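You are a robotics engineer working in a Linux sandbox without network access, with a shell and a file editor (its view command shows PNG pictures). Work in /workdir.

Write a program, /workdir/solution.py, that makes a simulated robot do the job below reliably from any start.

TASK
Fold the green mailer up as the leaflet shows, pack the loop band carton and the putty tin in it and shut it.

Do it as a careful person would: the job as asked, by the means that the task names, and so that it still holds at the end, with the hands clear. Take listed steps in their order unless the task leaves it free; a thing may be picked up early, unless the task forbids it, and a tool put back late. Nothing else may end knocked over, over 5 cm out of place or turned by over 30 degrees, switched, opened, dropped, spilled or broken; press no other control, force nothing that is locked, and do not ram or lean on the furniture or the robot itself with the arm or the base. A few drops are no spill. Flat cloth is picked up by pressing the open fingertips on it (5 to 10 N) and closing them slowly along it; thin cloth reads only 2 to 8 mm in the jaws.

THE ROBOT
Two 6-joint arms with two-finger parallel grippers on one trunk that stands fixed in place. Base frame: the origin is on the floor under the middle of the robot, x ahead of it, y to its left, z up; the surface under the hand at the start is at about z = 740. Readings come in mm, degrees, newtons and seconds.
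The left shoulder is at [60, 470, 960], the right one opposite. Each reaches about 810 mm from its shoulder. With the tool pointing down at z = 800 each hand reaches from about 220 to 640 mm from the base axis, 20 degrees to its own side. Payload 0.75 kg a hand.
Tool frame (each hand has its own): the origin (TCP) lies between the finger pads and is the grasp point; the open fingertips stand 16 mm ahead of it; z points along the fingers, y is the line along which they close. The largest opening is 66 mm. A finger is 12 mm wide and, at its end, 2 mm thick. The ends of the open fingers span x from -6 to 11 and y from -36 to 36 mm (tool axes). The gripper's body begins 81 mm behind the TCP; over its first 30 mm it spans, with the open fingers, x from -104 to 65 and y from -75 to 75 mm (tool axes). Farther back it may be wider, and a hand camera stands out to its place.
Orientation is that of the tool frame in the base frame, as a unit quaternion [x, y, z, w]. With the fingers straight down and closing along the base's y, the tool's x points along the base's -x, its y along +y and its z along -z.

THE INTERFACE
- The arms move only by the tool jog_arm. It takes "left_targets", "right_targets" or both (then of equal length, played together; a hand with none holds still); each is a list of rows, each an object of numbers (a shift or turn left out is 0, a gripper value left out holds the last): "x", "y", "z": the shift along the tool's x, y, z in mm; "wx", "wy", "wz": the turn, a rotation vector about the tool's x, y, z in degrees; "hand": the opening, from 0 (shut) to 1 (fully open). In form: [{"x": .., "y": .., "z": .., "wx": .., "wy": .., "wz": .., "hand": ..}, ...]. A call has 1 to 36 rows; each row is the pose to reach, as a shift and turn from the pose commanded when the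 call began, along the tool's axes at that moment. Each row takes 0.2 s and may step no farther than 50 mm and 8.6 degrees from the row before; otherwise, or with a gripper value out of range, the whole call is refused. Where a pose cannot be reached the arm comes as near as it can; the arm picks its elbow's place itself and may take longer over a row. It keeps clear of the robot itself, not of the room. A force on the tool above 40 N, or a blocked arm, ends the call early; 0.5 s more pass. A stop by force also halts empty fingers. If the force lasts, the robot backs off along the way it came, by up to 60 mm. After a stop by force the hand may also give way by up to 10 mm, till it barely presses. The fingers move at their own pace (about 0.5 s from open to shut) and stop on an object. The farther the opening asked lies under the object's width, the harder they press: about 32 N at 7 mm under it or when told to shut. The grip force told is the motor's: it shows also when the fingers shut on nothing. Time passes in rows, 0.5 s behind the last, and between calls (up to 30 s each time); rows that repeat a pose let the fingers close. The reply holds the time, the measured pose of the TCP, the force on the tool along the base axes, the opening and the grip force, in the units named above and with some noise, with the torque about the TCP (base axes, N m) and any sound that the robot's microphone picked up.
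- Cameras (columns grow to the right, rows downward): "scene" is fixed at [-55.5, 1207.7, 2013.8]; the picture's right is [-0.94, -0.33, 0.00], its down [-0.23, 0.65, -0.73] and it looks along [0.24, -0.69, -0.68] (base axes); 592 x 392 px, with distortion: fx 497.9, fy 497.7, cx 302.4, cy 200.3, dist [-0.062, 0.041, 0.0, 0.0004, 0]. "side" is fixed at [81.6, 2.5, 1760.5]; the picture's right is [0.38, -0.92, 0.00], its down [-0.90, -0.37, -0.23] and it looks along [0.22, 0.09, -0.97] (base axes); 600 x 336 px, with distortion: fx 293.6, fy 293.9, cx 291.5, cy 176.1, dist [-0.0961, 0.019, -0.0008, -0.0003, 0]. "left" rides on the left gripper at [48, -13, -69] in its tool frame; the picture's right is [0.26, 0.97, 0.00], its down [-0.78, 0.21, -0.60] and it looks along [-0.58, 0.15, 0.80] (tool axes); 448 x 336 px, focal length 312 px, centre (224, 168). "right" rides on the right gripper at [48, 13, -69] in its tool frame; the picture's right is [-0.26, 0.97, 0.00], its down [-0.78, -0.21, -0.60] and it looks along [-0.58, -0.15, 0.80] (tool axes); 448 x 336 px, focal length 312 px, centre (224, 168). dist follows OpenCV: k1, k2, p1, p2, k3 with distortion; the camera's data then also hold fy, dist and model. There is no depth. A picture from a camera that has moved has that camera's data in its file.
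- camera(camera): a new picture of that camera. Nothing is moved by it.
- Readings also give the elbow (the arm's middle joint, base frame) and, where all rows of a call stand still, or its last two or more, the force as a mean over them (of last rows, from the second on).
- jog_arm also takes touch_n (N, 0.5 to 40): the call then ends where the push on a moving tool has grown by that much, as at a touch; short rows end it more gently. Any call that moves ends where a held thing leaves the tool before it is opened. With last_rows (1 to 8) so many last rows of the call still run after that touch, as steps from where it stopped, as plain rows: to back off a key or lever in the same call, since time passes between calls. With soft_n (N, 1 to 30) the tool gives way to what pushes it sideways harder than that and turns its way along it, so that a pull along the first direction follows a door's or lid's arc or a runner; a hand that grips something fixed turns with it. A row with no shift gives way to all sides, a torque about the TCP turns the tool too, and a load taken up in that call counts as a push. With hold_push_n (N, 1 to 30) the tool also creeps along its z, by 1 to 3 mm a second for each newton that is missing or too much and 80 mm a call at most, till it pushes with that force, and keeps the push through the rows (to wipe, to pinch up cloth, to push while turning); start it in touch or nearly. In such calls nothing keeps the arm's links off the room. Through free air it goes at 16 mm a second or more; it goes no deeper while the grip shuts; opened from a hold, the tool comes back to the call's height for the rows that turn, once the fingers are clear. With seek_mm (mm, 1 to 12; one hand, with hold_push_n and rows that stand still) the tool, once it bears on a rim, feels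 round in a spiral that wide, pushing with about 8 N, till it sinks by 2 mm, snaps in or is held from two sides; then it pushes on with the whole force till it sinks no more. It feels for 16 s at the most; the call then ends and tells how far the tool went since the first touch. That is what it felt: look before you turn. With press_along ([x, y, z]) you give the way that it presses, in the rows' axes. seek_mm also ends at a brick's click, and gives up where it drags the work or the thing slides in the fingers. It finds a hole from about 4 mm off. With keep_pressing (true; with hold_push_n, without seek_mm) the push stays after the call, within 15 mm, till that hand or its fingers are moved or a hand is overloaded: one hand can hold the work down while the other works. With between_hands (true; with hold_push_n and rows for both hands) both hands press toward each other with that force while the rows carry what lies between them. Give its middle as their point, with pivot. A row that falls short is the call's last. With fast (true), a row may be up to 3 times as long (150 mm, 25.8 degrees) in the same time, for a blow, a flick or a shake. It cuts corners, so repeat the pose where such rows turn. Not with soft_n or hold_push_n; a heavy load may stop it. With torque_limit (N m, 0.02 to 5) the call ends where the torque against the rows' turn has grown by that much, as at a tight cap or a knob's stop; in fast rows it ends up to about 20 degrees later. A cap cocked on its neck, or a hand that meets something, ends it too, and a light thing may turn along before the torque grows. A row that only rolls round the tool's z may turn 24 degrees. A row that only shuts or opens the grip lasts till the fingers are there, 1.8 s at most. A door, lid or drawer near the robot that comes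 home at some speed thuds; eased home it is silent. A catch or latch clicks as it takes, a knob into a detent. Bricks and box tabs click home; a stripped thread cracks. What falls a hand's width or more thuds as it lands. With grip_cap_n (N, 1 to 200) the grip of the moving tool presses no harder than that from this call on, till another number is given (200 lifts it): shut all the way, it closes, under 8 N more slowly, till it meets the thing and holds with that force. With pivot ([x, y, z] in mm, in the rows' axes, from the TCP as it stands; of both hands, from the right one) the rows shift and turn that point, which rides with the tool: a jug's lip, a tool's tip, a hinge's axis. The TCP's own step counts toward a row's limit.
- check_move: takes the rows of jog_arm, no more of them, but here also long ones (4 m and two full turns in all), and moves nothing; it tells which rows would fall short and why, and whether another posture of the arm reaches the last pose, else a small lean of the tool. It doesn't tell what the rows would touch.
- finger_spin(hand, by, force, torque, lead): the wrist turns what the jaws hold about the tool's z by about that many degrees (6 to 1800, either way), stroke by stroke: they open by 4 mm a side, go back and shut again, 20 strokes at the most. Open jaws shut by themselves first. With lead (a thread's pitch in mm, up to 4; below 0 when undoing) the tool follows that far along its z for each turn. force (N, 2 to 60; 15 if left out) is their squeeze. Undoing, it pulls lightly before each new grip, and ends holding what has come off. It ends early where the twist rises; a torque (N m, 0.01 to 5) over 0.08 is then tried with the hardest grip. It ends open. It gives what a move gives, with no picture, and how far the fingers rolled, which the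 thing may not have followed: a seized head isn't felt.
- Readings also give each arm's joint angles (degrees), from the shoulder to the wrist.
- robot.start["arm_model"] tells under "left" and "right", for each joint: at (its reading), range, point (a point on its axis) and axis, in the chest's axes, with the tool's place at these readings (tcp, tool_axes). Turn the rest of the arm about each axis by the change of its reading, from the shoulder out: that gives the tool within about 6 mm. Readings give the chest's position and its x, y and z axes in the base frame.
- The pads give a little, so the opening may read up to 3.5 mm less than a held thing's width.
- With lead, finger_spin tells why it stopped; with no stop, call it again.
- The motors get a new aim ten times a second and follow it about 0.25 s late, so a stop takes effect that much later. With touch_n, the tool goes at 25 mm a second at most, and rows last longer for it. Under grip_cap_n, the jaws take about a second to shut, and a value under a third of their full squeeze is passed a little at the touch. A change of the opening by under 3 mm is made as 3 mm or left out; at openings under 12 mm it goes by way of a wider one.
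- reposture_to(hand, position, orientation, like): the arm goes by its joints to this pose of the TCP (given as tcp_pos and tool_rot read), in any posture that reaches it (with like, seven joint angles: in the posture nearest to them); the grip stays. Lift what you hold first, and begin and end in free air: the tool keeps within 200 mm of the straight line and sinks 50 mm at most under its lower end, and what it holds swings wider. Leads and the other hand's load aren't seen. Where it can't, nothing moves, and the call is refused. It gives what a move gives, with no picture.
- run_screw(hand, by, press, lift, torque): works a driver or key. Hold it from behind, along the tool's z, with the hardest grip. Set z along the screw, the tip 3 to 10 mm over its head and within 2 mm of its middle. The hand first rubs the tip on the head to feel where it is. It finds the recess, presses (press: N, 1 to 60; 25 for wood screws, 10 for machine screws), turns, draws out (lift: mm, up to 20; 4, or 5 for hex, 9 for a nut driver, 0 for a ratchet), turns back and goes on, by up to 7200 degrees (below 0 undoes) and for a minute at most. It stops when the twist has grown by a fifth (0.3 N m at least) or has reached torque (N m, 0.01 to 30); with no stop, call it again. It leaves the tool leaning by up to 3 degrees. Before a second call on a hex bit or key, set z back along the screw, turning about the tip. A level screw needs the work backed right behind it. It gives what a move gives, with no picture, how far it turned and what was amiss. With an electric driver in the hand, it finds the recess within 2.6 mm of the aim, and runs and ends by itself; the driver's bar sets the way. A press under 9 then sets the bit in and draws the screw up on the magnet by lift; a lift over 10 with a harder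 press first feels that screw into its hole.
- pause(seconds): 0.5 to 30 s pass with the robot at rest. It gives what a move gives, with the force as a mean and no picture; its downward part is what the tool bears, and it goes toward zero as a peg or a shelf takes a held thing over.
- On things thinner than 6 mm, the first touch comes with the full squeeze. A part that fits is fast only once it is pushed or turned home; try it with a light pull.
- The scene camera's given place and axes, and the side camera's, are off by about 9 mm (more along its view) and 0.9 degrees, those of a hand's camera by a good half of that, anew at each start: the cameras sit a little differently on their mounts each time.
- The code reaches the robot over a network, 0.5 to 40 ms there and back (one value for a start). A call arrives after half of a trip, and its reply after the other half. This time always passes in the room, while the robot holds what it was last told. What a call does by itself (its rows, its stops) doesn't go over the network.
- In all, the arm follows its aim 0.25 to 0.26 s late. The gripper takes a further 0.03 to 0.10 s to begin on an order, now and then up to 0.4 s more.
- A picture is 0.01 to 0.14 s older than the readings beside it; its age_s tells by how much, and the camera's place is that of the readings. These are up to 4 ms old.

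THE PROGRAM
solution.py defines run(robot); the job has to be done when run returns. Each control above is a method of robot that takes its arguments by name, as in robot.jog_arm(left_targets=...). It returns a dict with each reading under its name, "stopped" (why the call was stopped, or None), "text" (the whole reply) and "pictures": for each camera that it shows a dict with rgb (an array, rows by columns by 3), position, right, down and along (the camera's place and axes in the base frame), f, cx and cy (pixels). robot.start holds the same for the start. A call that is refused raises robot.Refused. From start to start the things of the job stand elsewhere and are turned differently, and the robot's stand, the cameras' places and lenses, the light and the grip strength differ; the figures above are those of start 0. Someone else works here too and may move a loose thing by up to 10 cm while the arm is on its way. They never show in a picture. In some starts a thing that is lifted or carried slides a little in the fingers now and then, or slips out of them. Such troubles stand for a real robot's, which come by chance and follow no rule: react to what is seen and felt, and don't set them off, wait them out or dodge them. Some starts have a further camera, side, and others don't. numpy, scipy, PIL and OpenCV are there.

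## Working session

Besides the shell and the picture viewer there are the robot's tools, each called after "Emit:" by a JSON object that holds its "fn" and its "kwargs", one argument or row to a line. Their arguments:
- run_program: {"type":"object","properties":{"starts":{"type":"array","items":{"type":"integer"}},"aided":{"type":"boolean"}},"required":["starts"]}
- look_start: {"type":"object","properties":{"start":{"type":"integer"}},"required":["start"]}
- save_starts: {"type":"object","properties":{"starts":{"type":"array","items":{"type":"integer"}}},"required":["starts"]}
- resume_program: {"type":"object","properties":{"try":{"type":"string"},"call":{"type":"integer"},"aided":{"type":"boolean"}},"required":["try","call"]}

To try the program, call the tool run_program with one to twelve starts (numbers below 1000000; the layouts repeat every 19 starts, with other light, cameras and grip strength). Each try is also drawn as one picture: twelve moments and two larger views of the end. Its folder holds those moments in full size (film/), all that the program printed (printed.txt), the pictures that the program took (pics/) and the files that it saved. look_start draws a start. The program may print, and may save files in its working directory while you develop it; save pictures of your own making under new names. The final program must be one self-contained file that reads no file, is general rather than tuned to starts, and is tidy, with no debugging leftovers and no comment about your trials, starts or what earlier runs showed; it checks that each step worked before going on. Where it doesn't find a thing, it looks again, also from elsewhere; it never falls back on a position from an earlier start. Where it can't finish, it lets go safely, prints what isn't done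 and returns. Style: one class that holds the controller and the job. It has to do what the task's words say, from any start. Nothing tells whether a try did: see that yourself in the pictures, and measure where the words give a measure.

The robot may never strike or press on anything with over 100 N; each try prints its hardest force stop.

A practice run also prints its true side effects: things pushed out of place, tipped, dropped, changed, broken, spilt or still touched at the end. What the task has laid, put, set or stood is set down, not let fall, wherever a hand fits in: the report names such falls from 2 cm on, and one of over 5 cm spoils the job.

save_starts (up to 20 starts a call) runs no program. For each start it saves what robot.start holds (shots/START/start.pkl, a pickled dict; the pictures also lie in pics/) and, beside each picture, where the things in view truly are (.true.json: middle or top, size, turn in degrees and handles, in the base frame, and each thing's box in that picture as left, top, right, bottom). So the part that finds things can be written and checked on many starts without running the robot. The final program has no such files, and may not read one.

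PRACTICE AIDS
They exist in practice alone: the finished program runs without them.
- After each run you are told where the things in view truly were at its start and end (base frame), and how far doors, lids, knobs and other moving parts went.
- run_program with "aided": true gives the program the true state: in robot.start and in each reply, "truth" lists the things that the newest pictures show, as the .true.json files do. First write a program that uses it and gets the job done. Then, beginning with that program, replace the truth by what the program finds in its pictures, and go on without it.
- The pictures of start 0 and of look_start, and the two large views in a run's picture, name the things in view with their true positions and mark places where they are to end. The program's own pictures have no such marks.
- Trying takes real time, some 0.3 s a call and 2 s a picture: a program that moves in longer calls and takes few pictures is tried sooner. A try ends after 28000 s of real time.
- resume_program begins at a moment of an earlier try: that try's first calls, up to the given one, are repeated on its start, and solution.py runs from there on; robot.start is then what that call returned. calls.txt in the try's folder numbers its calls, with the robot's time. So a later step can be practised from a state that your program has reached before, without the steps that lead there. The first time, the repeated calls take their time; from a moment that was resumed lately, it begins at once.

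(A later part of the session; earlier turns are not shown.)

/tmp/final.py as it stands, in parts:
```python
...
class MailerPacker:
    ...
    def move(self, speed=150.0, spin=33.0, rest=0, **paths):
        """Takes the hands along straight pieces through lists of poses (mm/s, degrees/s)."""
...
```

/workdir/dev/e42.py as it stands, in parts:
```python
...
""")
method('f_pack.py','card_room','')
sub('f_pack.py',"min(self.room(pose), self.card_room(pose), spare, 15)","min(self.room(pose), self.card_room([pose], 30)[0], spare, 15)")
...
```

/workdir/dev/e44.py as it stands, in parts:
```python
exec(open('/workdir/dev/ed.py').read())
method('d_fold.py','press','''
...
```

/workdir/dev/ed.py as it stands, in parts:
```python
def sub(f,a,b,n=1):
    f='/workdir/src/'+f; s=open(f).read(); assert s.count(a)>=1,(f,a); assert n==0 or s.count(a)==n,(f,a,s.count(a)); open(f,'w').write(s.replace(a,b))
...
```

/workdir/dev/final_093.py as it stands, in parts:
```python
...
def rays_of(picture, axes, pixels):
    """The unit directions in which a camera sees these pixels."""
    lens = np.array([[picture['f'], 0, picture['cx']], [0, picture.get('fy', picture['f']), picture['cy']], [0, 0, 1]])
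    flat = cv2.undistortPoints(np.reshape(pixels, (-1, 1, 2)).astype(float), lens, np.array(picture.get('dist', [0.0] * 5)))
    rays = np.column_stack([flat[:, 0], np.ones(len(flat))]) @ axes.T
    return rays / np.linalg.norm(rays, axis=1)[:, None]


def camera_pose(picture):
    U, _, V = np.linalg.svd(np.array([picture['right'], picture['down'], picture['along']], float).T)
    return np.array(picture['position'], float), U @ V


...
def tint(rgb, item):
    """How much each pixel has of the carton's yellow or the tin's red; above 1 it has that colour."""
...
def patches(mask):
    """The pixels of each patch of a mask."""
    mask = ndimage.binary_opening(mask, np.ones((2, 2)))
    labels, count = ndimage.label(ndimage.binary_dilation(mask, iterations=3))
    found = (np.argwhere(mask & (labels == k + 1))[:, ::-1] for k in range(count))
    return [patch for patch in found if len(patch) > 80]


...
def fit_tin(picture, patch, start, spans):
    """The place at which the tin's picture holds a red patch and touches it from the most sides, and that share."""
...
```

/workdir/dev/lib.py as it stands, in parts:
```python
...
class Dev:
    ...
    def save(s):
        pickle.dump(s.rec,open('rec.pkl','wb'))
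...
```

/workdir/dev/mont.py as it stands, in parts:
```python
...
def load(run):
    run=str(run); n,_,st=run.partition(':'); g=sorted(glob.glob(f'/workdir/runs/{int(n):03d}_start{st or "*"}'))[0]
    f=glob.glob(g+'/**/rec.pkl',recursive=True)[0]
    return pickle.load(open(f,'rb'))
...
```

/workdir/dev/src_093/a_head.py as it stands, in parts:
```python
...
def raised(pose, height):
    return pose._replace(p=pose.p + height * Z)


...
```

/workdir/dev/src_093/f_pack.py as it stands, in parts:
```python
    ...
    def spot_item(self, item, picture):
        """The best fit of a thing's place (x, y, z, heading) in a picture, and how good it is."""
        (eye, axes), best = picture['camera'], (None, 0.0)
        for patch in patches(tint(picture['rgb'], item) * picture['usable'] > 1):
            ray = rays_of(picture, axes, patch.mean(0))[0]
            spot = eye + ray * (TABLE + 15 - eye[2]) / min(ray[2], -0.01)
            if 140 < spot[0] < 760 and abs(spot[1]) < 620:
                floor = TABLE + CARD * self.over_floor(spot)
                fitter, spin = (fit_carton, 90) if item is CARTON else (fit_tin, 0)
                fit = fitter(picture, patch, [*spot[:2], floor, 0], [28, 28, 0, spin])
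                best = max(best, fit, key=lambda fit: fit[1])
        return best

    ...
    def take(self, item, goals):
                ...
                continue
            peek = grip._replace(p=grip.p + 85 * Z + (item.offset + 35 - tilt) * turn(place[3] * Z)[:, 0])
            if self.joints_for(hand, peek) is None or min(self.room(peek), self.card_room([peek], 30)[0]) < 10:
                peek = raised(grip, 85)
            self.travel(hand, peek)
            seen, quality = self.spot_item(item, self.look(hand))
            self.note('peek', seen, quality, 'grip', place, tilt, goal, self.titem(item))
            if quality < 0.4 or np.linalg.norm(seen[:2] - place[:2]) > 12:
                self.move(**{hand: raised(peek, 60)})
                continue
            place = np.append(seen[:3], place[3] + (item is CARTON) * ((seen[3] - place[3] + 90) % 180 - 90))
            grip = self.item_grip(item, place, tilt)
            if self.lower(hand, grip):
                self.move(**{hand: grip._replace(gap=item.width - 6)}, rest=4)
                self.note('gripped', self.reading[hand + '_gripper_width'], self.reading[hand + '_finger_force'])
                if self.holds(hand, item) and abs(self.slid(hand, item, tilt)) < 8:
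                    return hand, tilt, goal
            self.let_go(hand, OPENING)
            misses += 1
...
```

Emit:
{"fn": "run_program", "kwargs": {
  "starts": [446],
  "aided": true
}}

```text
start 446: the program ran to its end; ended at 1142 s after 542 calls; force stops 0; side effects: none; picture: runs/094_start446/film.png
truly, at the start (base frame, mm): green mailer middle [272.0, -114.0, 741.0], turned -96.0 degrees; loop band carton middle [332.0, 306.0, 749.0], turned -82.0 degrees; green mailer inside top [276.0, -114.0, 743.0], turned -96.0 degrees; putty tin middle [398.0, -368.0, 749.0], turned -52.0 degrees; green mailer left wall top middle [289.0, 50.0, 741.0], turned to 0.0 degrees (shut 90.0, open 0.0); green mailer left back ear middle [376.0, -1.0, 741.0], turned to 0.0 degrees (shut 90.0, open 0.0); green mailer left inner wall middle [293.0, 84.0, 741.0], turned to 0.0 degrees (shut 90.0, open 0.0); green mailer left outer wall middle [286.0, 16.0, 741.0], turned to 0.0 degrees (shut 90.0, open 0.0); green mailer left lid wing middle [468.0, -23.0, 741.0], turned to 0.0 degrees (shut 90.0, open 0.0); green mailer left front ear middle [194.0, 17.0, 741.0], turned to -0.0 degrees (shut 90.0, open 0.0); green mailer back wall middle [365.0, -123.0, 741.0], turned to -0.0 degrees (shut 90.0, open 0.0); green mailer right lid wing middle [445.0, -243.0, 741.0], turned to 0.0 degrees (shut 90.0, open 0.0); green mailer right back ear middle [351.0, -245.0, 741.0], turned to 0.0 degrees (shut 90.0, open 0.0); green mailer lid middle [456.0, -133.0, 741.0], turned to -0.0 degrees (shut 90.0, open 0.0); green mailer front wall middle [180.0, -104.0, 741.0], turned to 0.0 degrees (shut 90.0, open 0.0); green mailer right wall top middle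 [255.0, -278.0, 741.0], turned to 0.0 degrees (shut 90.0, open 0.0)
truly, at the end (base frame, mm): green mailer middle [401.0, -3.0, 741.0], turned -90.0 degrees; loop band carton middle [403.0, 31.0, 752.0], turned 180.0 degrees; green mailer inside top [405.0, -3.0, 743.0], turned -90.0 degrees; putty tin middle [592.0, -260.0, 749.0], turned -52.0 degrees; thumb nut middle [400.0, 385.0, 747.0], turned 180.0 degrees; thumb nut middle [400.0, 325.0, 747.0], turned 180.0 degrees; cover rail middle [430.0, 454.0, 744.0], turned 0.0 degrees; thumb nut middle [460.0, 385.0, 747.0], turned 180.0 degrees; thumb nut middle [460.0, 325.0, 747.0], turned 180.0 degrees; cover rail middle [430.0, 510.0, 744.0], turned 0.0 degrees; green mailer right lid wing middle [464.0, -114.0, 865.0], turned to 0.4 degrees (shut 90.0, open 0.0); green mailer left lid wing middle [466.0, 107.0, 865.0], turned to -2.9 degrees (shut 90.0, open 0.0); green mailer right wall top middle [401.0, -99.0, 805.0], turned to 89.8 degrees (shut 90.0, open 0.0); green mailer left wall top middle [402.0, 92.0, 804.0], turned to 92.5 degrees (shut 90.0, open 0.0); green mailer right outer wall middle [401.0, -102.0, 773.0], turned to 89.6 degrees (shut 90.0, open 0.0); green mailer right inner wall middle [401.0, -95.0, 774.0], turned to 89.5 degrees (shut 90.0, open 0.0)
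truly, parts that move: green mailer left wall top turns from 90 (shut) to 0 (open) degrees: 0 at the start, 0 to 98.3 on the way, 92.5 at the end; green mailer left back ear turns from 90 (shut) to 0 (open) degrees: 0 at the start, -64.9 to 141.6 on the way, 89.5 at the end; green mailer left inner wall turns from 90 (shut) to 0 (open) degrees: 0 at the start, 0 to 110.2 on the way, 86.8 at the end; green mailer left outer wall turns from 90 (shut) to 0 (open) degrees: 0 at the start, -0.1 to 90.4 on the way, 89.6 at the end; green mailer left lid wing turns from 90 (shut) to 0 (open) degrees: 0 at the start, -27.5 to 51.6 on the way, -2.9 at the end; green mailer left front ear turns from 90 (shut) to 0 (open) degrees: -0 at the start, -70.2 to 141.3 on the way, 89.5 at the end; green mailer back wall turns from 90 (shut) to 0 (open) degrees: -0 at the start, -0 to 158.1 on the way, 89.3 at the end; green mailer right lid wing turns from 90 (shut) to 0 (open) degrees: 0 at the start, 0 to 0.5 on the way, 0.4 at the end
```

```bash
cd /workdir; cp dev/final_093.py solution.py; grep -n -E "SNAP|TROUBLE|AGAIN|peek|look|clutter|carried|gripped" runs/094_start446/log.txt | cut -c1-260; cat runs/094_start446/printed.txt | tail -5 | cut -c1-300
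```

```text
4:39 SNAP cal
5:41 look loop band carton 327.41,304.82,740.00,-82.43 0.85 T 332,306,749 y-82 t0
6:43 clutter {(290, np.float64(362.0)): np.float64(0.0)}
7:45 look loop band carton 327.95,305.57,740.00,97.64 0.85 T 332,306,749 y-82 t0
8:47 peek 328.42,305.57,740.00,97.64 0.89 grip 327.95,305.57,740.00,97.64 16 290.00,362.00,740.00,180.00 T 332,306,749 y-82 t0
9:52 gripped 48.20 20.80
12:57 carried True -0.81,1.26,-0.01 T 293,365,750 y0 t0
13:62 look loop band carton 289.05,363.06,740.00,0.00 0.85 T 293,365,749 y0 t0
14:64 look putty tin 399.14,-368.98,740.00,0.00 0.95 T 398,-368,749 y-52 t0
15:66 clutter {(588, np.float64(-258.0)): np.float64(0.0054869684499314125)}
16:68 look putty tin 399.71,-368.43,740.00,0.00 0.92 T 398,-368,749 y-52 t0
17:70 peek 397.85,-367.39,740.00,0.00 0.89 grip 399.71,-368.43,740.00,0.00 10 588.00,-258.00,740.00,0.00 T 398,-368,749 y-52 t0
18:75 gripped 54.00 21.10
19:78 carried True 0.66,-1.22,-0.78 T 592,-260,750 y-52 t0
20:83 look putty tin 592.17,-259.80,740.00,0.00 0.92 T 592,-260,749 y-52 t0
21:83 SNAP aside
24:94 AGAIN the mailer is not within reach
35:151 SNAP back
44:189 SNAP front
51:216 SNAP ears
70:279 SNAP right
83:325 SNAP left
84:328 look loop band carton 288.74,362.75,740.00,0.00 0.85 T 293,365,749 y0 t0
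85:330 peek 289.82,363.34,740.00,0.00 0.91 grip 288.74,362.75,740.00,180.00 10 402.32,31.16,743.00,-0.01 T 293,365,749 y0 t0
86:335 gripped 48.20 20.60
89:343 carried True -0.88,-1.32,0.17 T 403,31,753 y180 t0
91:352 look loop band carton 401.20,30.16,743.00,0.00 0.69 T 403,31,752 y180 t0
93:355 look putty tin 592.29,-259.48,740.00,0.00 0.97 T 592,-260,749 y-52 t0
94:357 peek None 0.00 grip 592.29,-259.48,740.00,0.00 10 390.59,-39.69,743.00,-0.37 T 592,-260,749 y-52 t0
95:360 look putty tin 592.18,-259.90,740.00,0.00 0.97 T 592,-260,749 y-52 t0
96:362 peek None 0.00 grip 592.18,-259.90,740.00,0.00 10 390.59,-39.69,743.00,-0.37 T 592,-260,749 y-52 t0
97:365 look putty tin 592.12,-259.14,740.00,0.00 0.97 T 592,-260,749 y-52 t0
98:367 peek None 0.00 grip 592.12,-259.14,740.00,0.00 10 390.59,-39.69,743.00,-0.37 T 592,-260,749 y-52 t0
99:370 look putty tin 592.39,-259.16,740.00,0.00 0.98 T 592,-260,749 y-52 t0
100:372 peek None 0.00 grip 592.39,-259.16,740.00,0.00 10 390.59,-39.69,743.00,-0.37 T 592,-260,749 y-52 t0
101:375 look putty tin 592.81,-259.58,740.00,0.00 0.96 T 592,-260,749 y-52 t0
102:377 peek None 0.00 grip 592.81,-259.58,740.00,0.00 10 390.59,-39.69,743.00,-0.37 T 592,-260,749 y-52 t0
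103:380 look putty tin 592.35,-259.28,740.00,0.00 0.97 T 592,-260,749 y-52 t0
104:382 peek None 0.00 grip 592.35,-259.28,740.00,0.00 10 390.59,-39.69,743.00,-0.37 T 592,-260,749 y-52 t0
105:385 look putty tin 592.73,-259.62,740.00,0.00 0.97 T 592,-260,749 y-52 t0
106:387 peek None 0.00 grip 592.73,-259.62,740.00,0.00 10 390.59,-39.69,743.00,-0.37 T 592,-260,749 y-52 t0
107:388 TROUBLE the putty tin could not be gripped @401,-3,741 y0 t0 RBE:89.5 RIW:89.5 ROW:89.6 RWT:89.8
109:399 look putty tin 592.07,-259.94,740.00,0.00 0.98 T 592,-260,749 y-52 t0
111:399 AGAIN the putty tin is not packed
112:401 look putty tin 592.29,-259.31,740.00,0.00 0.98 T 592,-260,749 y-52 t0
113:403 peek None 0.00 grip 592.29,-259.31,740.00,0.00 10 390.54,-39.62,743.00,-0.38 T 592,-260,749 y-52 t0
114:406 look putty tin 592.36,-258.86,740.00,0.00 0.98 T 592,-260,749 y-52 t0
115:408 peek None 0.00 grip 592.36,-258.86,740.00,0.00 10 390.54,-39.62,743.00,-0.38 T 592,-260,749 y-52 t0
116:411 look putty tin 592.55,-259.29,740.00,0.00 0.96 T 592,-260,749 y-52 t0
117:413 peek None 0.00 grip 592.55,-259.29,740.00,0.00 10 390.54,-39.62,743.00,-0.38 T 592,-260,749 y-52 t0
118:416 look putty tin 592.20,-259.38,740.00,0.00 0.97 T 592,-260,749 y-52 t0
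119:418 peek None 0.00 grip 592.20,-259.38,740.00,0.00 10 390.54,-39.62,743.00,-0.38 T 592,-260,749 y-52 t0
120:421 look putty tin 592.51,-258.86,740.00,0.00 0.96 T 592,-260,749 y-52 t0
121:423 peek None 0.00 grip 592.51,-258.86,740.00,0.00 10 390.54,-39.62,743.00,-0.38 T 592,-260,749 y-52 t0
122:426 look putty tin 591.84,-259.51,740.00,0.00 0.96 T 592,-260,749 y-52 t0
123:428 peek None 0.00 grip 591.84,-259.51,740.00,0.00 10 390.54,-39.62,743.00,-0.38 T 592,-260,749 y-52 t0
124:431 look putty tin 592.07,-260.08,740.00,0.00 0.96 T 592,-260,749 y-52 t0
125:433 peek None 0.00 grip 592.07,-260.08,740.00,0.00 10 390.54,-39.62,743.00,-0.38 T 592,-260,749 y-52 t0
126:434 TROUBLE the putty tin could not be gripped @401,-3,741 y0 t0 RBE:89.5 RIW:89.5 ROW:89.6 RWT:89.8
128:445 look putty tin 592.39,-259.52,740.00,0.00 0.97 T 592,-260,749 y-52 t0
130:445 AGAIN the putty tin is not packed
131:447 look putty tin 592.96,-259.36,740.00,0.00 0.96 T 592,-260,749 y-52 t0
132:449 peek None 0.00 grip 592.96,-259.36,740.00,0.00 10 390.40,-41.26,743.00,-0.10 T 592,-260,749 y-52 t0
133:452 look putty tin 592.47,-259.46,740.00,0.00 0.97 T 592,-260,749 y-52 t0
134:454 peek None 0.00 grip 592.47,-259.46,740.00,0.00 10 390.40,-41.26,743.00,-0.10 T 592,-260,749 y-52 t0
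135:457 look putty tin 591.92,-259.56,740.00,0.00 0.97 T 592,-260,749 y-52 t0
136:459 peek None 0.00 grip 591.92,-259.56,740.00,0.00 10 390.40,-41.26,743.00,-0.10 T 592,-260,749 y-52 t0
137:462 look putty tin 592.00,-259.19,740.00,0.00 0.95 T 592,-260,749 y-52 t0
138:464 peek None 0.00 grip 592.00,-259.19,740.00,0.00 10 390.40,-41.26,743.00,-0.10 T 592,-260,749 y-52 t0
139:467 look putty tin 592.42,-259.01,740.00,0.00 0.96 T 592,-260,749 y-52 t0
140:469 peek None 0.00 grip 592.42,-259.01,740.00,0.00 10 390.40,-41.26,743.00,-0.10 T 592,-260,749 y-52 t0
141:472 look putty tin 592.66,-259.56,740.00,0.00 0.98 T 592,-260,749 y-52 t0
142:474 peek None 0.00 grip 592.66,-259.56,740.00,0.00 10 390.40,-41.26,743.00,-0.10 T 592,-260,749 y-52 t0
143:477 look putty tin 592.32,-259.60,740.00,0.00 0.97 T 592,-260,749 y-52 t0
144:479 peek None 0.00 grip 592.32,-259.60,740.00,0.00 10 390.40,-41.26,743.00,-0.10 T 592,-260,749 y-52 t0
145:480 TROUBLE the putty tin could not be gripped @401,-3,741 y0 t0 RBE:89.5 ROW:89.6 RWT:89.8
147:491 look putty tin 592.85,-259.70,740.00,0.00 0.96 T 592,-260,749 y-52 t0
149:491 AGAIN the putty tin is not packed
150:493 look putty tin 592.10,-259.80,740.00,0.00 0.96 T 592,-260,749 y-52 t0
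151:495 peek None 0.00 grip 592.10,-259.80,740.00,0.00 10 390.06,-40.12,743.00,-0.15 T 592,-260,749 y-52 t0
152:498 look putty tin 592.60,-259.62,740.00,0.00 0.98 T 592,-260,749 y-52 t0
153:500 peek None 0.00 grip 592.60,-259.62,740.00,0.00 10 390.06,-40.12,743.00,-0.15 T 592,-260,749 y-52 t0
154:503 look putty tin 592.12,-259.55,740.00,0.00 0.96 T 592,-260,749 y-52 t0
155:505 peek None 0.00 grip 592.12,-259.55,740.00,0.00 10 390.06,-40.12,743.00,-0.15 T 592,-260,749 y-52 t0
156:508 look putty tin 592.15,-259.91,740.00,0.00 0.97 T 592,-260,749 y-52 t0
157:510 peek None 0.00 grip 592.15,-259.91,740.00,0.00 10 390.06,-40.12,743.00,-0.15 T 592,-260,749 y-52 t0
158:513 look putty tin 592.62,-259.52,740.00,0.00 0.98 T 592,-260,749 y-52 t0
159:515 peek None 0.00 grip 592.62,-259.52,740.00,0.00 10 390.06,-40.12,743.00,-0.15 T 592,-260,749 y-52 t0
160:518 look putty tin 592.31,-259.42,740.00,0.00 0.98 T 592,-260,749 y-52 t0
161:520 peek None 0.00 grip 592.31,-259.42,740.00,0.00 10 390.06,-40.12,743.00,-0.15 T 592,-260,749 y-52 t0
162:523 look putty tin 592.61,-259.36,740.00,0.00 0.97 T 592,-260,749 y-52 t0
163:525 peek None 0.00 grip 592.61,-259.36,740.00,0.00 10 390.06,-40.12,743.00,-0.15 T 592,-260,749 y-52 t0
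164:526 TROUBLE the putty tin could not be gripped @401,-3,741 y0 t0 RBE:89.5 RIW:89.5 ROW:89.6 RWT:89.8
166:537 look putty tin 592.72,-260.02,740.00,0.00 0.97 T 592,-260,749 y-52 t0
168:537 AGAIN the putty tin is not packed
```

```bash
cd /workdir; ls runs/094_start446/pics | sed -n '150,175p' | tr '\n' ' '; python3 dev/pm.py 94:446 390-412 4 b; grep -n -A22 "^def tint" src/a_head.py; grep -n -A14 "^def patches" src/a_head.py; grep -n -A45 "^def fit_tin" src/a_head.py; grep -n -B1 -A14 "^CARTON" src/a_head.py; grep -n -A25 "def look(" src/c_*.py
```

```text
430_right.png 432_right.json 432_right.png 436_right.json 436_right.png 438_right.json 438_right.png 446_left.json 446_left.png 447_right.json 447_right.png 450_right.json 450_right.png 452_right.json 452_right.png 454_right.json 454_right.png 457_right.json 457_right.png 460_right.json 460_right.png 463_right.json 463_right.png 465_right.json 465_right.png 468_right.json 277:def tint(rgb, item):
278-    """How much each pixel has of the carton's yellow or the tin's red; above 1 it has that colour."""
279-    r, g, b = cv2.GaussianBlur(rgb.astype(np.float32), (0, 0), 0.7).transpose(2, 0, 1)
280-    if item is TIN:
281-        excess = (r - np.maximum(g, b) - np.maximum(g - b, 0)) / 0.16
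282-    else:
283-        excess = (np.minimum(r, g) - b - 0.7 * np.abs(r - g)) / 0.26
284-    return excess / ((r + g + b) / 3 + 12) * (excess > 0.45 * ndimage.maximum_filter(excess, 5))
285-
286-
287-def patches(mask):
288-    """The pixels of each patch of a mask."""
289-    mask = ndimage.binary_opening(mask, np.ones((2, 2)))
290-    labels, count = ndimage.label(ndimage.binary_dilation(mask, iterations=3))
291-    found = (np.argwhere(mask & (labels == k + 1))[:, ::-1] for k in range(count))
292-    return [patch for patch in found if len(patch) > 80]
293-
294-
295-def grid_search(score, start, spans):
296-    """The parameters, within spans of start, that score highest; score takes rows of them and a slack in pixels."""
297-    x, spans = np.array(start, float), np.array(spans, float)
298-    for count, slack in ((8, 6.0), (3, 4.0), (3, 2.5), (3, 2.0)):
299-        steps = [np.linspace(-span, span, 2 * count + 1 if span else 1) for span in spans]
287:def patches(mask):
288-    """The pixels of each patch of a mask."""
289-    mask = ndimage.binary_opening(mask, np.ones((2, 2)))
290-    labels, count = ndimage.label(ndimage.binary_dilation(mask, iterations=3))
291-    found = (np.argwhere(mask & (labels == k + 1))[:, ::-1] for k in range(count))
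292-    return [patch for patch in found if len(patch) > 80]
293-
294-
295-def grid_search(score, start, spans):
296-    """The parameters, within spans of start, that score highest; score takes rows of them and a slack in pixels."""
297-    x, spans = np.array(start, float), np.array(spans, float)
298-    for count, slack in ((8, 6.0), (3, 4.0), (3, 2.5), (3, 2.0)):
299-        steps = [np.linspace(-span, span, 2 * count + 1 if span else 1) for span in spans]
300-        tries = x + np.stack(np.meshgrid(*steps), -1).reshape(-1, len(x))
301-        scores = score(tries, slack)
312:def fit_tin(picture, patch, start, spans):
313-    """The place at which the tin's picture holds a red patch and touches it from the most sides, and that share."""
314-    far = patch[(patch @ COMPASS.T).argmax(0)]
315-    whole = ((far >= 2) & (far <= np.subtract(picture['rgb'].shape[1::-1], 3))).all(1)
316-    reach = (far * COMPASS).sum(1)[whole] + 0.3
317-
318-    def score(x, slack):
319-        pixels = project(picture, *picture['camera'], placed(TIN.corners, x))
320-        over = (reach - (pixels @ COMPASS[whole].T).max(1)) / slack
321-        return (1 - np.where(over > 0, over ** 2, np.minimum(over ** 2, 1))).sum(1) / len(COMPASS)
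322-
323-    return grid_search(score, start, spans)
324-
325-
326-def fit_carton(picture, patch, start, spans):
327-    """The place at which the print on the carton's top, yellow with a dark stripe, fits best near a patch, and how well."""
328-    light = cv2.GaussianBlur(picture['rgb'][..., 1].astype(np.float32), (0, 0), 0.7)
329-    level = np.percentile(light[patch[:, 1], patch[:, 0]], 70)
330-    yellow = np.clip(tint(picture['rgb'], CARTON) - 0.5, 0, 1) * np.clip(light / level, 0, 1)
331-    dark = np.clip(3.5 - 5 * light / level, 0, 1) * np.clip(1 - 3 * yellow, 0, 1) * np.clip(1 - 2 * picture['green'], 0, 1)
332-    u, v = PRINT_SPOTS[:, 0], PRINT_SPOTS[:, 1]
333-    on_top, striped = (np.abs(u) < 50) & (np.abs(v) < 25), v > 25 - STRIPE
334-    weights = np.where(on_top & ~striped, 1.0, -0.5), np.where(striped, np.where(on_top, 1.0, -0.5), 0.0)
335-    fits = []
336-    for way in (1, -1):
337-        def score(x, slack):
338-            pixels = project(picture, *picture['camera'], placed(PRINT_SPOTS * [way, way, 1], x))
339-            return sum(sample(cv2.GaussianBlur(np.float32(image * picture['usable']), (0, 0), slack / 3), pixels) @ weight
340-                       for image, weight in zip((yellow, dark), weights)) / on_top.sum()
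341-
342-        fits.append(grid_search(score, start, spans))
343-    return max(fits, key=lambda fit: fit[1])
344-
345-
346-def edge_points(polygon, step):
347-    """Points along a polygon's sides and the direction of the side at each."""
348-    points, ways = [], []
349-    for a, b in zip(polygon, np.roll(polygon, -1, 0)):
350-        length = np.linalg.norm(b - a)
351-        if length >= 6:
352-            n = max(1, int((length - 4) / step))
353-            points.append(a + ((2 + (np.arange(n) + 0.5) / n * (length - 4)) / length)[:, None] * (b - a))
354-            ways.append(np.tile((b - a) / length, (n, 1)))
355-    return np.vstack(points), np.vstack(ways)
356-
357-
122-ITEM_HEIGHT, GRIP_HEIGHT, STRIPE = 19.0, 4.5, 17.0
123:CARTON = Item('loop band carton', 50.0,
124-              np.array([(u, v, w) for u in (-50, 50) for v in (-25, 25) for w in (0, ITEM_HEIGHT)]),
125-              180, 15.0, (2, 36), ((290, 362), (290, 420), (260, 345)))
126-TIN = Item('putty tin', 56.0,
127-           np.array([(28 * np.cos(a), 28 * np.sin(a), w) for a in np.radians(range(0, 360, 15)) for w in (0, ITEM_HEIGHT)]),
128-           30, 0.0, (-10, 36), ((588, 258), (285, 325), (588, 310)))
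129-PRINT_SPOTS = np.array([(side * u, v, ITEM_HEIGHT) for side in (1, -1) for u in (7, 21, 35, 46, 48.5, 51.5, 54)
130-                        for v in (-29, -26.5, -23.5, -21, -14, -3, 4, 6.5, 9.5, 12, 21, 23.5, 26.5, 29)])
131-SEARCH_SPOTS = [(330, 330), (500, 300), (300, 450), (480, 450), (300, 170), (520, 130), (640, 300)]
132-COMPASS = np.array([(np.cos(a), np.sin(a)) for a in np.radians(np.arange(0, 360, 7.5))])
133-
134-Pose = namedtuple('Pose', 'p R gap push', defaults=(None, (0.0, 0.0, 0.0)))
135-
136-
137-class Failed(Exception):
src/c_calib.py:3:    def look(self, hand):
src/c_calib.py-4-        picture = self.robot.camera(camera=hand)['pictures'][hand]
src/c_calib.py-5-        green = greenness(picture['rgb'])
src/c_calib.py-6-        level = max(0.15, np.median(green[green > 0.1])) if (green > 0.1).any() else 0.3
src/c_calib.py-7-        q, usable = self.joints(hand), np.float32(self.clear_view.get(hand, 1))
src/c_calib.py-8-        votes = (np.where(green > 0.4 * level, 1, -1) * usable)[1::3, 1::3]
src/c_calib.py-9-        return dict(picture, hand=hand, q=q, camera=self.true_camera(hand, q), green=green / level,
src/c_calib.py-10-                    chroma=chroma(picture['rgb']), usable=usable, votes=votes)
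src/c_calib.py-11-
src/c_calib.py-12-    def find_blank(self, views):
src/c_calib.py-13-        """Place and heading of the flat blank from (picture, camera) pairs, and how well it fits."""
src/c_calib.py-14-        cell = 4.0
src/c_calib.py-15-        xs, ys = np.arange(-150, 800, cell), np.arange(-700, 700, cell)
src/c_calib.py-16-        grid = np.stack([*np.meshgrid(xs, ys), np.full((len(ys), len(xs)), TABLE + CARD)], -1)
src/c_calib.py-17-        votes = np.zeros(grid.shape[:2], np.float32)
src/c_calib.py-18-        for picture, camera in views:
src/c_calib.py-19-            green, light = greenness(picture['rgb']), picture['rgb'].mean(-1)
src/c_calib.py-20-            card = green > 0.1
src/c_calib.py-21-            level = np.median(light[card]) if card.sum() > 200 else 80.0
src/c_calib.py-22-            vote = card.astype(np.float32) - (~card & (light > 1.15 * level))
src/c_calib.py-23-            votes += sample(vote, project(picture, *camera, grid)) * ((grid - camera[0]) @ camera[1][:, 2] > 50)
src/c_calib.py-24-        votes, best = np.clip(votes, -1, 1), (0.0, None)
src/c_calib.py-25-        for heading in np.arange(-60, 61, 2.0):
src/c_calib.py-26-            shape = np.zeros((171, 171), np.uint8)
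src/c_calib.py-27-            corners = OUTLINE @ about_z(np.radians(heading))[:2, :2].T / cell + 85
src/c_calib.py-28-            cv2.fillPoly(shape, [np.int32(np.round(corners * 8))], 1, shift=3)
```

View /workdir/dev/b.png

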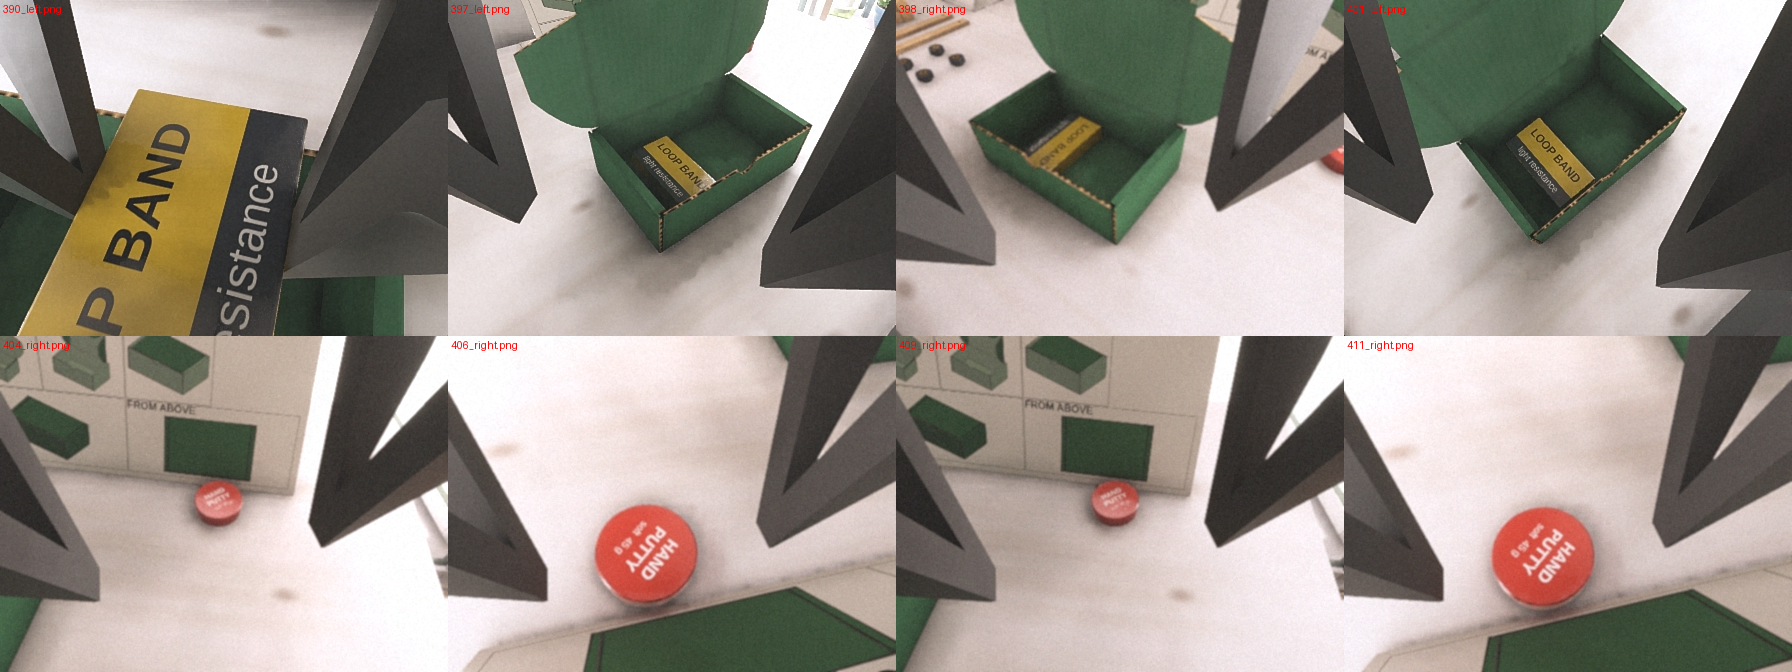

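```bash
cd /workdir; cat > /tmp/t.py <<'E'
import sys, json, numpy as np, cv2
sys.path.insert(0,'/workdir/dev')
import importlib.util
sp=importlib.util.spec_from_file_location('s','/workdir/dev/final_093.py'); S=importlib.util.module_from_spec(sp); sp.loader.exec_module(S)
from PIL import Image
fs=['runs/094_start446/pics/406_right.png','runs/093_start446/pics/464_right.png','runs/093_start446/pics/461_right.png']
out=[]
for f in fs:
    rgb=np.array(Image.open(f).convert('RGB')); t=S.tint(rgb,S.TIN)
    ps=S.patches(t>1); print(f,[(len(p),p.min(0),p.max(0)) for p in ps])
    m=np.zeros_like(rgb); m[...,0]=np.clip(t*60,0,255); m[...,1]=(t>1)*200
    out.append(np.vstack([rgb,m]))
Image.fromarray(np.hstack(out)).save('dev/b.png')
E
python3 /tmp/t.py
```

```text
runs/094_start446/pics/406_right.png [(8181, array([197,  55]), array([301, 167]))]
runs/093_start446/pics/464_right.png [(422, array([166,  53]), array([216,  95])), (8667, array([196,  61]), array([302, 166]))]
runs/093_start446/pics/461_right.png [(1859, array([205, 141]), array([253, 190]))]
```

View /workdir/dev/b.png

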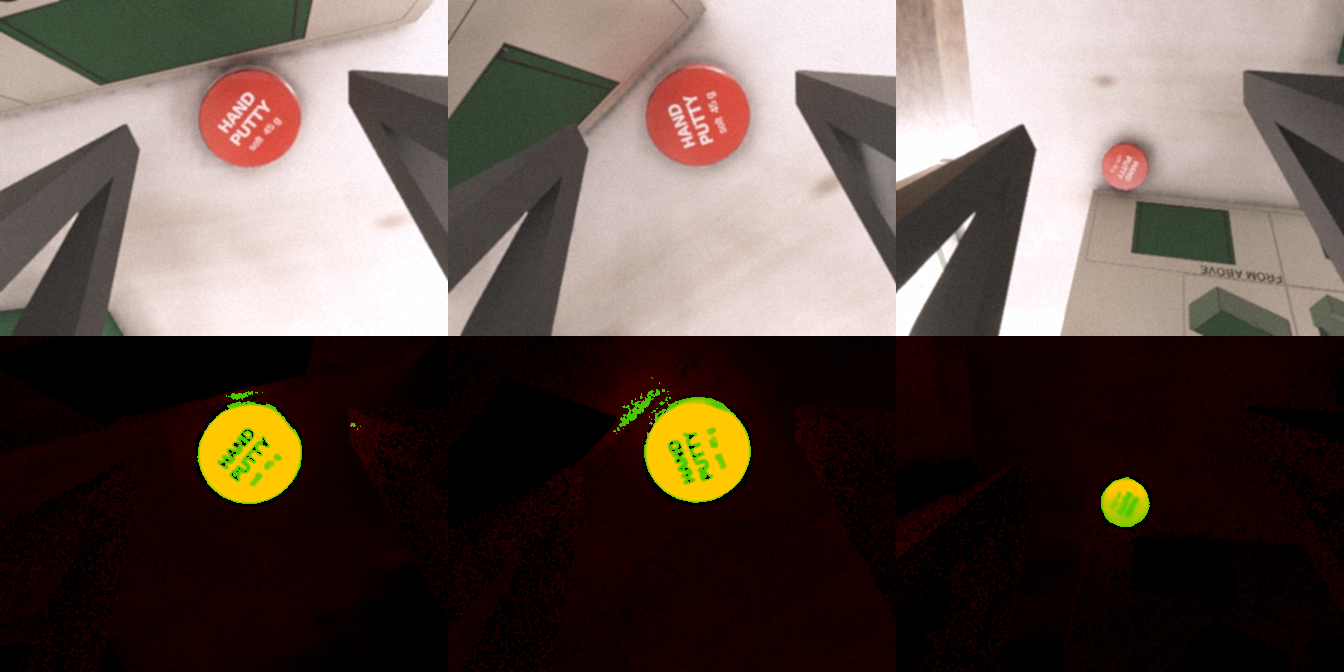

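```bash
cd /workdir; grep -n -A14 "def let_up" src/*.py; grep -n -A32 "def retreat" src/*.py; cat runs/093_start446/pics/464_right.json | head -c 600; grep -n -A6 "^def camera_pose" src/a_head.py
```

```text
src/d_fold.py:28:    def let_up(self, hands, height=25):
src/d_fold.py-29-        """Takes the push off fingers before lifting them, so that they drag nothing along."""
src/d_fold.py-30-        paths = {}
src/d_fold.py-31-        for hand in hands:
src/d_fold.py-32-            aim = self.aim[hand]
src/d_fold.py-33-            free = aim._replace(p=np.append(self.pose(hand).p[:2], aim.p[2]), push=(0, 0, 0))
src/d_fold.py-34-            self.aim[hand] = free._replace(push=(0, 0, aim.push[2]))
src/d_fold.py-35-            paths[hand] = [self.aim[hand], free, free, raised(free, height)]
src/d_fold.py-36-        self.move(**paths, speed=80)
src/d_fold.py-37-
src/d_fold.py-38-    def slide(self, goal, hands=HANDS):
src/d_fold.py-39-        """Takes the mailer to another place, with the hands that press on it or hold it."""
src/d_fold.py-40-        start, aims = self.box.copy(), {hand: self.aim[hand] for hand in hands}
src/d_fold.py-41-        paths = {hand: [] for hand in hands}
src/d_fold.py-42-        for t in np.linspace(0, 1, 7):
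src/d_fold.py:143:    def retreat(self):
src/d_fold.py-144-        """Sets down what is carried, lets go of the card, draws the hands out and parks them."""
src/d_fold.py-145-        for hand in HANDS:
src/d_fold.py-146-            self.anchor(hand)
src/d_fold.py-147-        if self.load:
src/d_fold.py-148-            self.put_back()
src/d_fold.py-149-        for hand in HANDS:
src/d_fold.py-150-            here = self.aim[hand]
src/d_fold.py-151-            if self.box is not None and here.p[2] < TABLE + 260 and abs(here.p[1]) < 300:
src/d_fold.py-152-                self.move(**{hand: here._replace(gap=20.0 if self.pinches(hand) else None)}, rest=3)
src/d_fold.py-153-                self.withdraw(**{hand: 90})
src/d_fold.py-154-        self.park()
src/d_fold.py-155-
src/d_fold.py-156-    # ---------------------------------------------------------------- the steps of the leaflet
src/d_fold.py-157-
src/d_fold.py-158-    def shift_mailer(self, goal):
src/d_fold.py-159-        """Slides the mailer with two fingers on its floor; the one that has farther to go presses harder."""
src/d_fold.py-160-        u, v, slope, heading = (52, 88, 68, -22) if self.angles['back'] < 30 else (-25, 82, 52, 8)
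src/d_fold.py-161-        poses = {hand: self.finger(hand, (u, v * SIDE[hand], CARD), slope, heading) for hand in HANDS}
src/d_fold.py-162-        ways = {hand: [*goal[:2], TABLE] + turn(goal[2] * Z) @ self.local(pose.p) - pose.p for hand, pose in poses.items()}
src/d_fold.py-163-        longest = max(map(np.linalg.norm, ways.values()))
src/d_fold.py-164-        forces = {hand: 5 + (7 * np.linalg.norm(way) + 5 * max(-way[0], 0)) / longest for hand, way in ways.items()}
src/d_fold.py-165-        self.swing(**{hand: raised(pose, 80) for hand, pose in poses.items()})
src/d_fold.py-166-        self.press(**{hand: pose._replace(push=-forces[hand] * Z) for hand, pose in poses.items()})
src/d_fold.py-167-        self.slide(goal)
src/d_fold.py-168-        self.let_up(HANDS, 60)
src/d_fold.py-169-
src/d_fold.py-170-    def raise_back(self):
src/d_fold.py-171-        """Takes the lid by a wing and with it bends the back wall far over, so that it stays upright."""
src/d_fold.py-172-        def grip(back, force=0.0):
src/d_fold.py-173-            lid = np.interp(back, (0, 90, 160), (0, -3, -10))
src/d_fold.py-174-            wing = np.interp(back, (0, 20, 50, 91, 125, 147), (42, 35, 20, -3, -16, -30))
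src/d_fold.py-175-            fingers = -(sin(20) * X + cos(20) * Y)
{"position": [627.0, -353.2, 918.6], "right": [-0.7313, -0.6799, -0.0542], "down": [-0.6209, 0.6309, 0.4652], "along": [-0.2822, 0.3738, -0.8835], "f": 312.2, "cx": 224.0, "cy": 168.0, "age_s": 0.014}259:def camera_pose(picture):
260-    U, _, V = np.linalg.svd(np.array([picture['right'], picture['down'], picture['along']], float).T)
261-    return np.array(picture['position'], float), U @ V
262-
263-
264-def sample(image, pixels, outside=0.0):
265-    return ndimage.map_coordinates(image, [pixels[..., 1], pixels[..., 0]], order=1, cval=outside)
```

```bash
cd /workdir; cat > /tmp/e.py <<'E'
exec(open('dev/ed.py').read())
sub('f_pack.py', """        (eye, axes), best = picture['camera'], (None, 0.0)
        for patch in patches(tint(picture['rgb'], item) * picture['usable'] > 1):
""", """        (eye, axes), best = picture['camera'], (None, 0.0)
        colour = tint(picture['rgb'], item) * picture['usable']
        for patch in (patch for level in item.tints for patch in patches(colour > level)):
""")
sub('f_pack.py', """                self.move(**{hand: raised(peek, 60)})
                continue
""", """                misses += quality < 0.4
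                continue
""")
E
grep -n -B3 -A4 "^Item" src/a_head.py; sed -n 112,122p src/a_head.py; cat dev/ed.py
```

```text
118-
119-# The things to pack: width, corners, the turns that leave it alike, how far off its middle it is gripped,
120-# its place in the mailer, and places beside the work where it can wait.
121:Item = namedtuple('Item', 'name width corners alike offset berth spots')
122-ITEM_HEIGHT, GRIP_HEIGHT, STRIPE = 19.0, 4.5, 17.0
123-CARTON = Item('loop band carton', 50.0,
124-              np.array([(u, v, w) for u in (-50, 50) for v in (-25, 25) for w in (0, ITEM_HEIGHT)]),
125-              180, 15.0, (2, 36), ((290, 362), (290, 420), (260, 345)))
SIDE_PARTS = (' wall', ' rim', ' lining')
SIDE_STATES = [(90, 88, 92)] + [(wall, roll / 2, roll / 2) for wall in range(0, 73, 6) for roll in range(0, 151, 15)]

# How the lid may stand after the flap was pushed at the front wall: with the flap inside it, or outside.
LID_STATES = ([{'lid': lid, 'flap': 90 + 0.65 * (90 - lid)} for lid in range(62, 92, 4)]
              + [{'lid': lid, 'flap': flap} for lid in range(30, 85, 6) for flap in (45, 55, 65)])

# The things to pack: width, corners, the turns that leave it alike, how far off its middle it is gripped,
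# its place in the mailer, and places beside the work where it can wait.
Item = namedtuple('Item', 'name width corners alike offset berth spots')
ITEM_HEIGHT, GRIP_HEIGHT, STRIPE = 19.0, 4.5, 17.0
def sub(f,a,b,n=1):
    f='/workdir/src/'+f; s=open(f).read(); assert s.count(a)>=1,(f,a); assert n==0 or s.count(a)==n,(f,a,s.count(a)); open(f,'w').write(s.replace(a,b))
def method(f,name,new):
    import re
    f='/workdir/src/'+f; s=open(f).read(); i=s.index(f'    def {name}(')
    m=re.search(r'\n    (def |@static|# -----)',s[i+5:]); j=i+5+m.start()+1 if m else len(s)
    open(f,'w').write(s[:i]+(new.strip('\n')+'\n'+('\n' if m else '') if new.strip() else '')+s[j:])
```

```bash
cd /workdir; cat > /tmp/t.py <<'E'
import sys, json, glob, numpy as np, cv2, pickle
import importlib.util
from multiprocessing import Pool
sp=importlib.util.spec_from_file_location('s','/workdir/dev/final_093.py'); S=importlib.util.module_from_spec(sp); sp.loader.exec_module(S)
from PIL import Image
def one(f):
    rgb0=np.array(Image.open(f).convert('RGB'))
    ps=S.patches(S.tint(rgb0,S.TIN)>1.5)
    if not ps: return None
    p=max(ps,key=len)
    if len(p)<900 or len(p)>14000 or p.min()<5 or p[:,0].max()>440 or p[:,1].max()>330: return None
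    pic=json.load(open(f[:-3]+'json')); pic['camera']=S.camera_pose(pic)
    eye,axes=pic['camera']
    res=[]
    for cast in ((1,1,1),(1.07,0.98,0.98),(0.93,1,1.07)):
        rgb=np.clip(rgb0*np.array(cast),0,255).astype(np.uint8); pic['rgb']=rgb
        t=S.tint(rgb,S.TIN); row=[]
        for lv in (1,1.5,2.2):
            best=(np.zeros(4),-9)
            for patch in S.patches(t>lv):
                if np.linalg.norm(patch.mean(0)-p.mean(0))>30: continue
                ray=S.rays_of(pic,axes,patch.mean(0))[0]
                if not res and not row:
                    fits=[]
                    for z in np.arange(710,771,5.):
                        spot=eye+ray*(z+15-eye[2])/min(ray[2],-0.01)
                        fits.append(S.fit_tin(pic,p,[*spot[:2],z,0],[12,12,0,0]))
                    z0=max(fits,key=lambda x:x[1])[0][2]
                spot=eye+ray*(z0+15-eye[2])/min(ray[2],-0.01)
                best=max(best,S.fit_tin(pic,patch,[*spot[:2],z0,0],[28,28,0,0]),key=lambda x:x[1])
            row.append([best[1],*best[0][:2]])
        res.append(row)
    return f,len(p),np.array(res)
def safe(f):
    try: return one(f)
    except Exception as e: return None
fs=[f for r in ('090','091','093','094') for f in sorted(glob.glob(f'runs/{r}_start*/pics/*_[lr]*t.png'))]
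with Pool(8) as P: R=[r for r in P.map(safe,fs,20) if r]
pickle.dump(R,open('/tmp/R.pkl','wb'))
A=np.array([r[2] for r in R]); print(len(fs),A.shape)
for c in range(3):
    q=A[:,c,:,0]
    print('cast',c,'share<0.4 by level',(q<0.4).mean(0).round(3),'best of 1,1.5',(q[:,:2].max(1)<0.4).mean().round(3),'best of all',(q.max(1)<0.4).mean().round(3),'| <0.6',(q<0.6).mean(0).round(3),(q[:,:2].max(1)<0.6).mean().round(3),(q.max(1)<0.6).mean().round(3))
for f,n,a in R:
    if a[0,0,0]<0.5: print(f,n,a[0,:,0].round(2))
E
nproc; time python3 /tmp/t.py | head -70
```

```text
2
2621 (512, 3, 3, 3)
cast 0 share<0.4 by level [0.068 0.006 0.031] best of 1,1.5 0.006 best of all 0.006 | <0.6 [0.283 0.221 0.287] 0.219 0.219
cast 1 share<0.4 by level [0.279 0.068 0.006] best of 1,1.5 0.068 best of all 0.006 | <0.6 [0.566 0.295 0.219] 0.281 0.197
cast 2 share<0.4 by level [0.041 0.018 0.164] best of 1,1.5 0.006 best of all 0.006 | <0.6 [0.273 0.275 0.49 ] 0.23 0.23
runs/090_start392/pics/429_right.png 1081 [0.5  0.51 0.42]
runs/090_start393/pics/426_left.png 958 [0.49 0.43 0.35]
runs/090_start396/pics/393_left.png 1004 [0.49 0.51 0.44]
runs/090_start396/pics/412_left.png 975 [0.5  0.5  0.49]
runs/090_start396/pics/413_right.png 1244 [0.48 0.51 0.47]
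runs/090_start397/pics/421_right.png 1085 [0.49 0.53 0.46]
runs/090_start398/pics/418_left.png 982 [0.47 0.51 0.49]
runs/090_start398/pics/438_left.png 909 [0.5  0.5  0.47]
runs/090_start399/pics/393_right.png 1256 [0.47 0.55 0.59]
runs/090_start400/pics/411_right.png 1109 [0.41 0.59 0.56]
runs/090_start401/pics/036_right.png 3647 [-9. -9. -9.]
runs/090_start408/pics/422_left.png 1137 [0.45 0.54 0.48]
runs/090_start408/pics/423_right.png 1321 [0.5 0.5 0.5]
runs/090_start408/pics/440_right.png 1203 [0.46 0.46 0.48]
runs/091_start404/pics/431_left.png 964 [0.49 0.5  0.43]
runs/091_start404/pics/432_right.png 955 [0.46 0.58 0.38]
runs/091_start406/pics/417_right.png 1098 [0.49 0.5  0.37]
runs/091_start407/pics/405_left.png 906 [0.47 0.52 0.54]
runs/091_start411/pics/441_right.png 1129 [0.49 0.51 0.5 ]
runs/091_start412/pics/399_right.png 1166 [0.5 0.5 0.5]
runs/091_start414/pics/384_right.png 1323 [0.48 0.48 0.47]
runs/091_start417/pics/046_right.png 1077 [0.25 0.26 0.25]
runs/091_start427/pics/399_left.png 1068 [0.49 0.53 0.51]
runs/093_start436/pics/036_right.png 2625 [-9.  -9.  -3.4]
runs/093_start437/pics/387_right.png 1309 [0.47 0.47 0.45]
runs/093_start437/pics/406_right.png 1104 [0.45 0.44 0.47]
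runs/093_start440/pics/399_left.png 1105 [0.49 0.5  0.5 ]
runs/093_start440/pics/400_right.png 1231 [0.48 0.48 0.48]
runs/093_start446/pics/420_right.png 8196 [-0.09  0.77  0.65]
runs/093_start446/pics/434_right.png 7805 [-9.    0.71  0.67]
runs/093_start446/pics/449_right.png 7930 [-9.    0.72  0.66]
runs/093_start446/pics/464_right.png 8089 [-0.13  0.77  0.67]
runs/093_start448/pics/443_right.png 1129 [0.49 0.59 0.51]
runs/093_start454/pics/387_right.png 1318 [0.49 0.49 0.48]
runs/094_start446/pics/406_right.png 7674 [-0.34  0.68  0.62]
runs/094_start446/pics/411_right.png 7746 [-0.84  0.68  0.64]
runs/094_start446/pics/417_right.png 7688 [-0.48  0.7   0.65]
runs/094_start446/pics/422_right.png 7654 [-0.76  0.69  0.63]
runs/094_start446/pics/427_right.png 7565 [-1.59  0.61  0.67]
runs/094_start446/pics/432_right.png 7635 [-1.35  0.69  0.64]
runs/094_start446/pics/438_right.png 7547 [-0.4   0.67  0.64]
runs/094_start446/pics/454_right.png 7674 [-0.3   0.67  0.64]
runs/094_start446/pics/460_right.png 7648 [-0.57  0.68  0.64]
runs/094_start446/pics/465_right.png 7658 [-1.01  0.69  0.64]
runs/094_start446/pics/470_right.png 7598 [-0.7   0.68  0.63]
runs/094_start446/pics/475_right.png 7654 [-2.45  0.65  0.68]
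runs/094_start446/pics/481_right.png 7731 [-1.99  0.67  0.73]
runs/094_start446/pics/486_right.png 7572 [-0.78  0.68  0.63]
runs/094_start446/pics/502_right.png 7681 [-0.26  0.68  0.63]
runs/094_start446/pics/508_right.png 7684 [-0.43  0.68  0.64]
runs/094_start446/pics/513_right.png 7693 [-0.88  0.7   0.64]
runs/094_start446/pics/518_right.png 7559 [-0.41  0.7   0.64]
runs/094_start446/pics/523_right.png 7508 [-0.58  0.67  0.65]
runs/094_start446/pics/528_right.png 7609 [-0.76  0.68  0.64]
runs/094_start446/pics/534_right.png 7447 [-0.22  0.68  0.62]
runs/094_start446/pics/550_right.png 7701 [-0.24  0.65  0.63]
runs/094_start446/pics/555_right.png 7563 [-0.65  0.67  0.61]
runs/094_start446/pics/561_right.png 7565 [-0.84  0.68  0.64]
runs/094_start446/pics/566_right.png 7725 [-0.53  0.7   0.64]
runs/094_start446/pics/571_right.png 7532 [-0.47  0.7   0.62]
runs/094_start446/pics/576_right.png 7671 [-0.54  0.67  0.64]
runs/094_start446/pics/581_right.png 7575 [-0.27  0.67  0.63]
real	1m16.356s
user	2m24.803s
sys	0m2.120s
```

```bash
cd /workdir; cat > /tmp/e.py <<'E'
exec(open('dev/ed.py').read())
sub('f_pack.py', """        for patch in patches(tint(picture['rgb'], item) * picture['usable'] > 1):
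""", """        colour = tint(picture['rgb'], item) * picture['usable']
        for patch in (patch for level in TINT_LEVELS for patch in patches(colour > level)):
""")
sub('f_pack.py', """                self.move(**{hand: raised(peek, 60)})
                continue
""", """                misses += quality < 0.4
                continue
""")
sub('a_head.py', """SEARCH_SPOTS = [""", """TINT_LEVELS = (1.0, 1.5, 2.2)  # the higher ones part a thing from the glow that it casts on what is near
SEARCH_SPOTS = [""")
E
python3 /tmp/e.py; python3 - <<'E'
from PIL import Image
import numpy as np
Image.fromarray(np.hstack([np.array(Image.open('/workdir/runs/'+f).convert('RGB')) for f in ('090_start401/pics/036_right.png','093_start436/pics/036_right.png','091_start417/pics/046_right.png')])).save('/workdir/dev/b.png')
E
```

```text
(no output)
```

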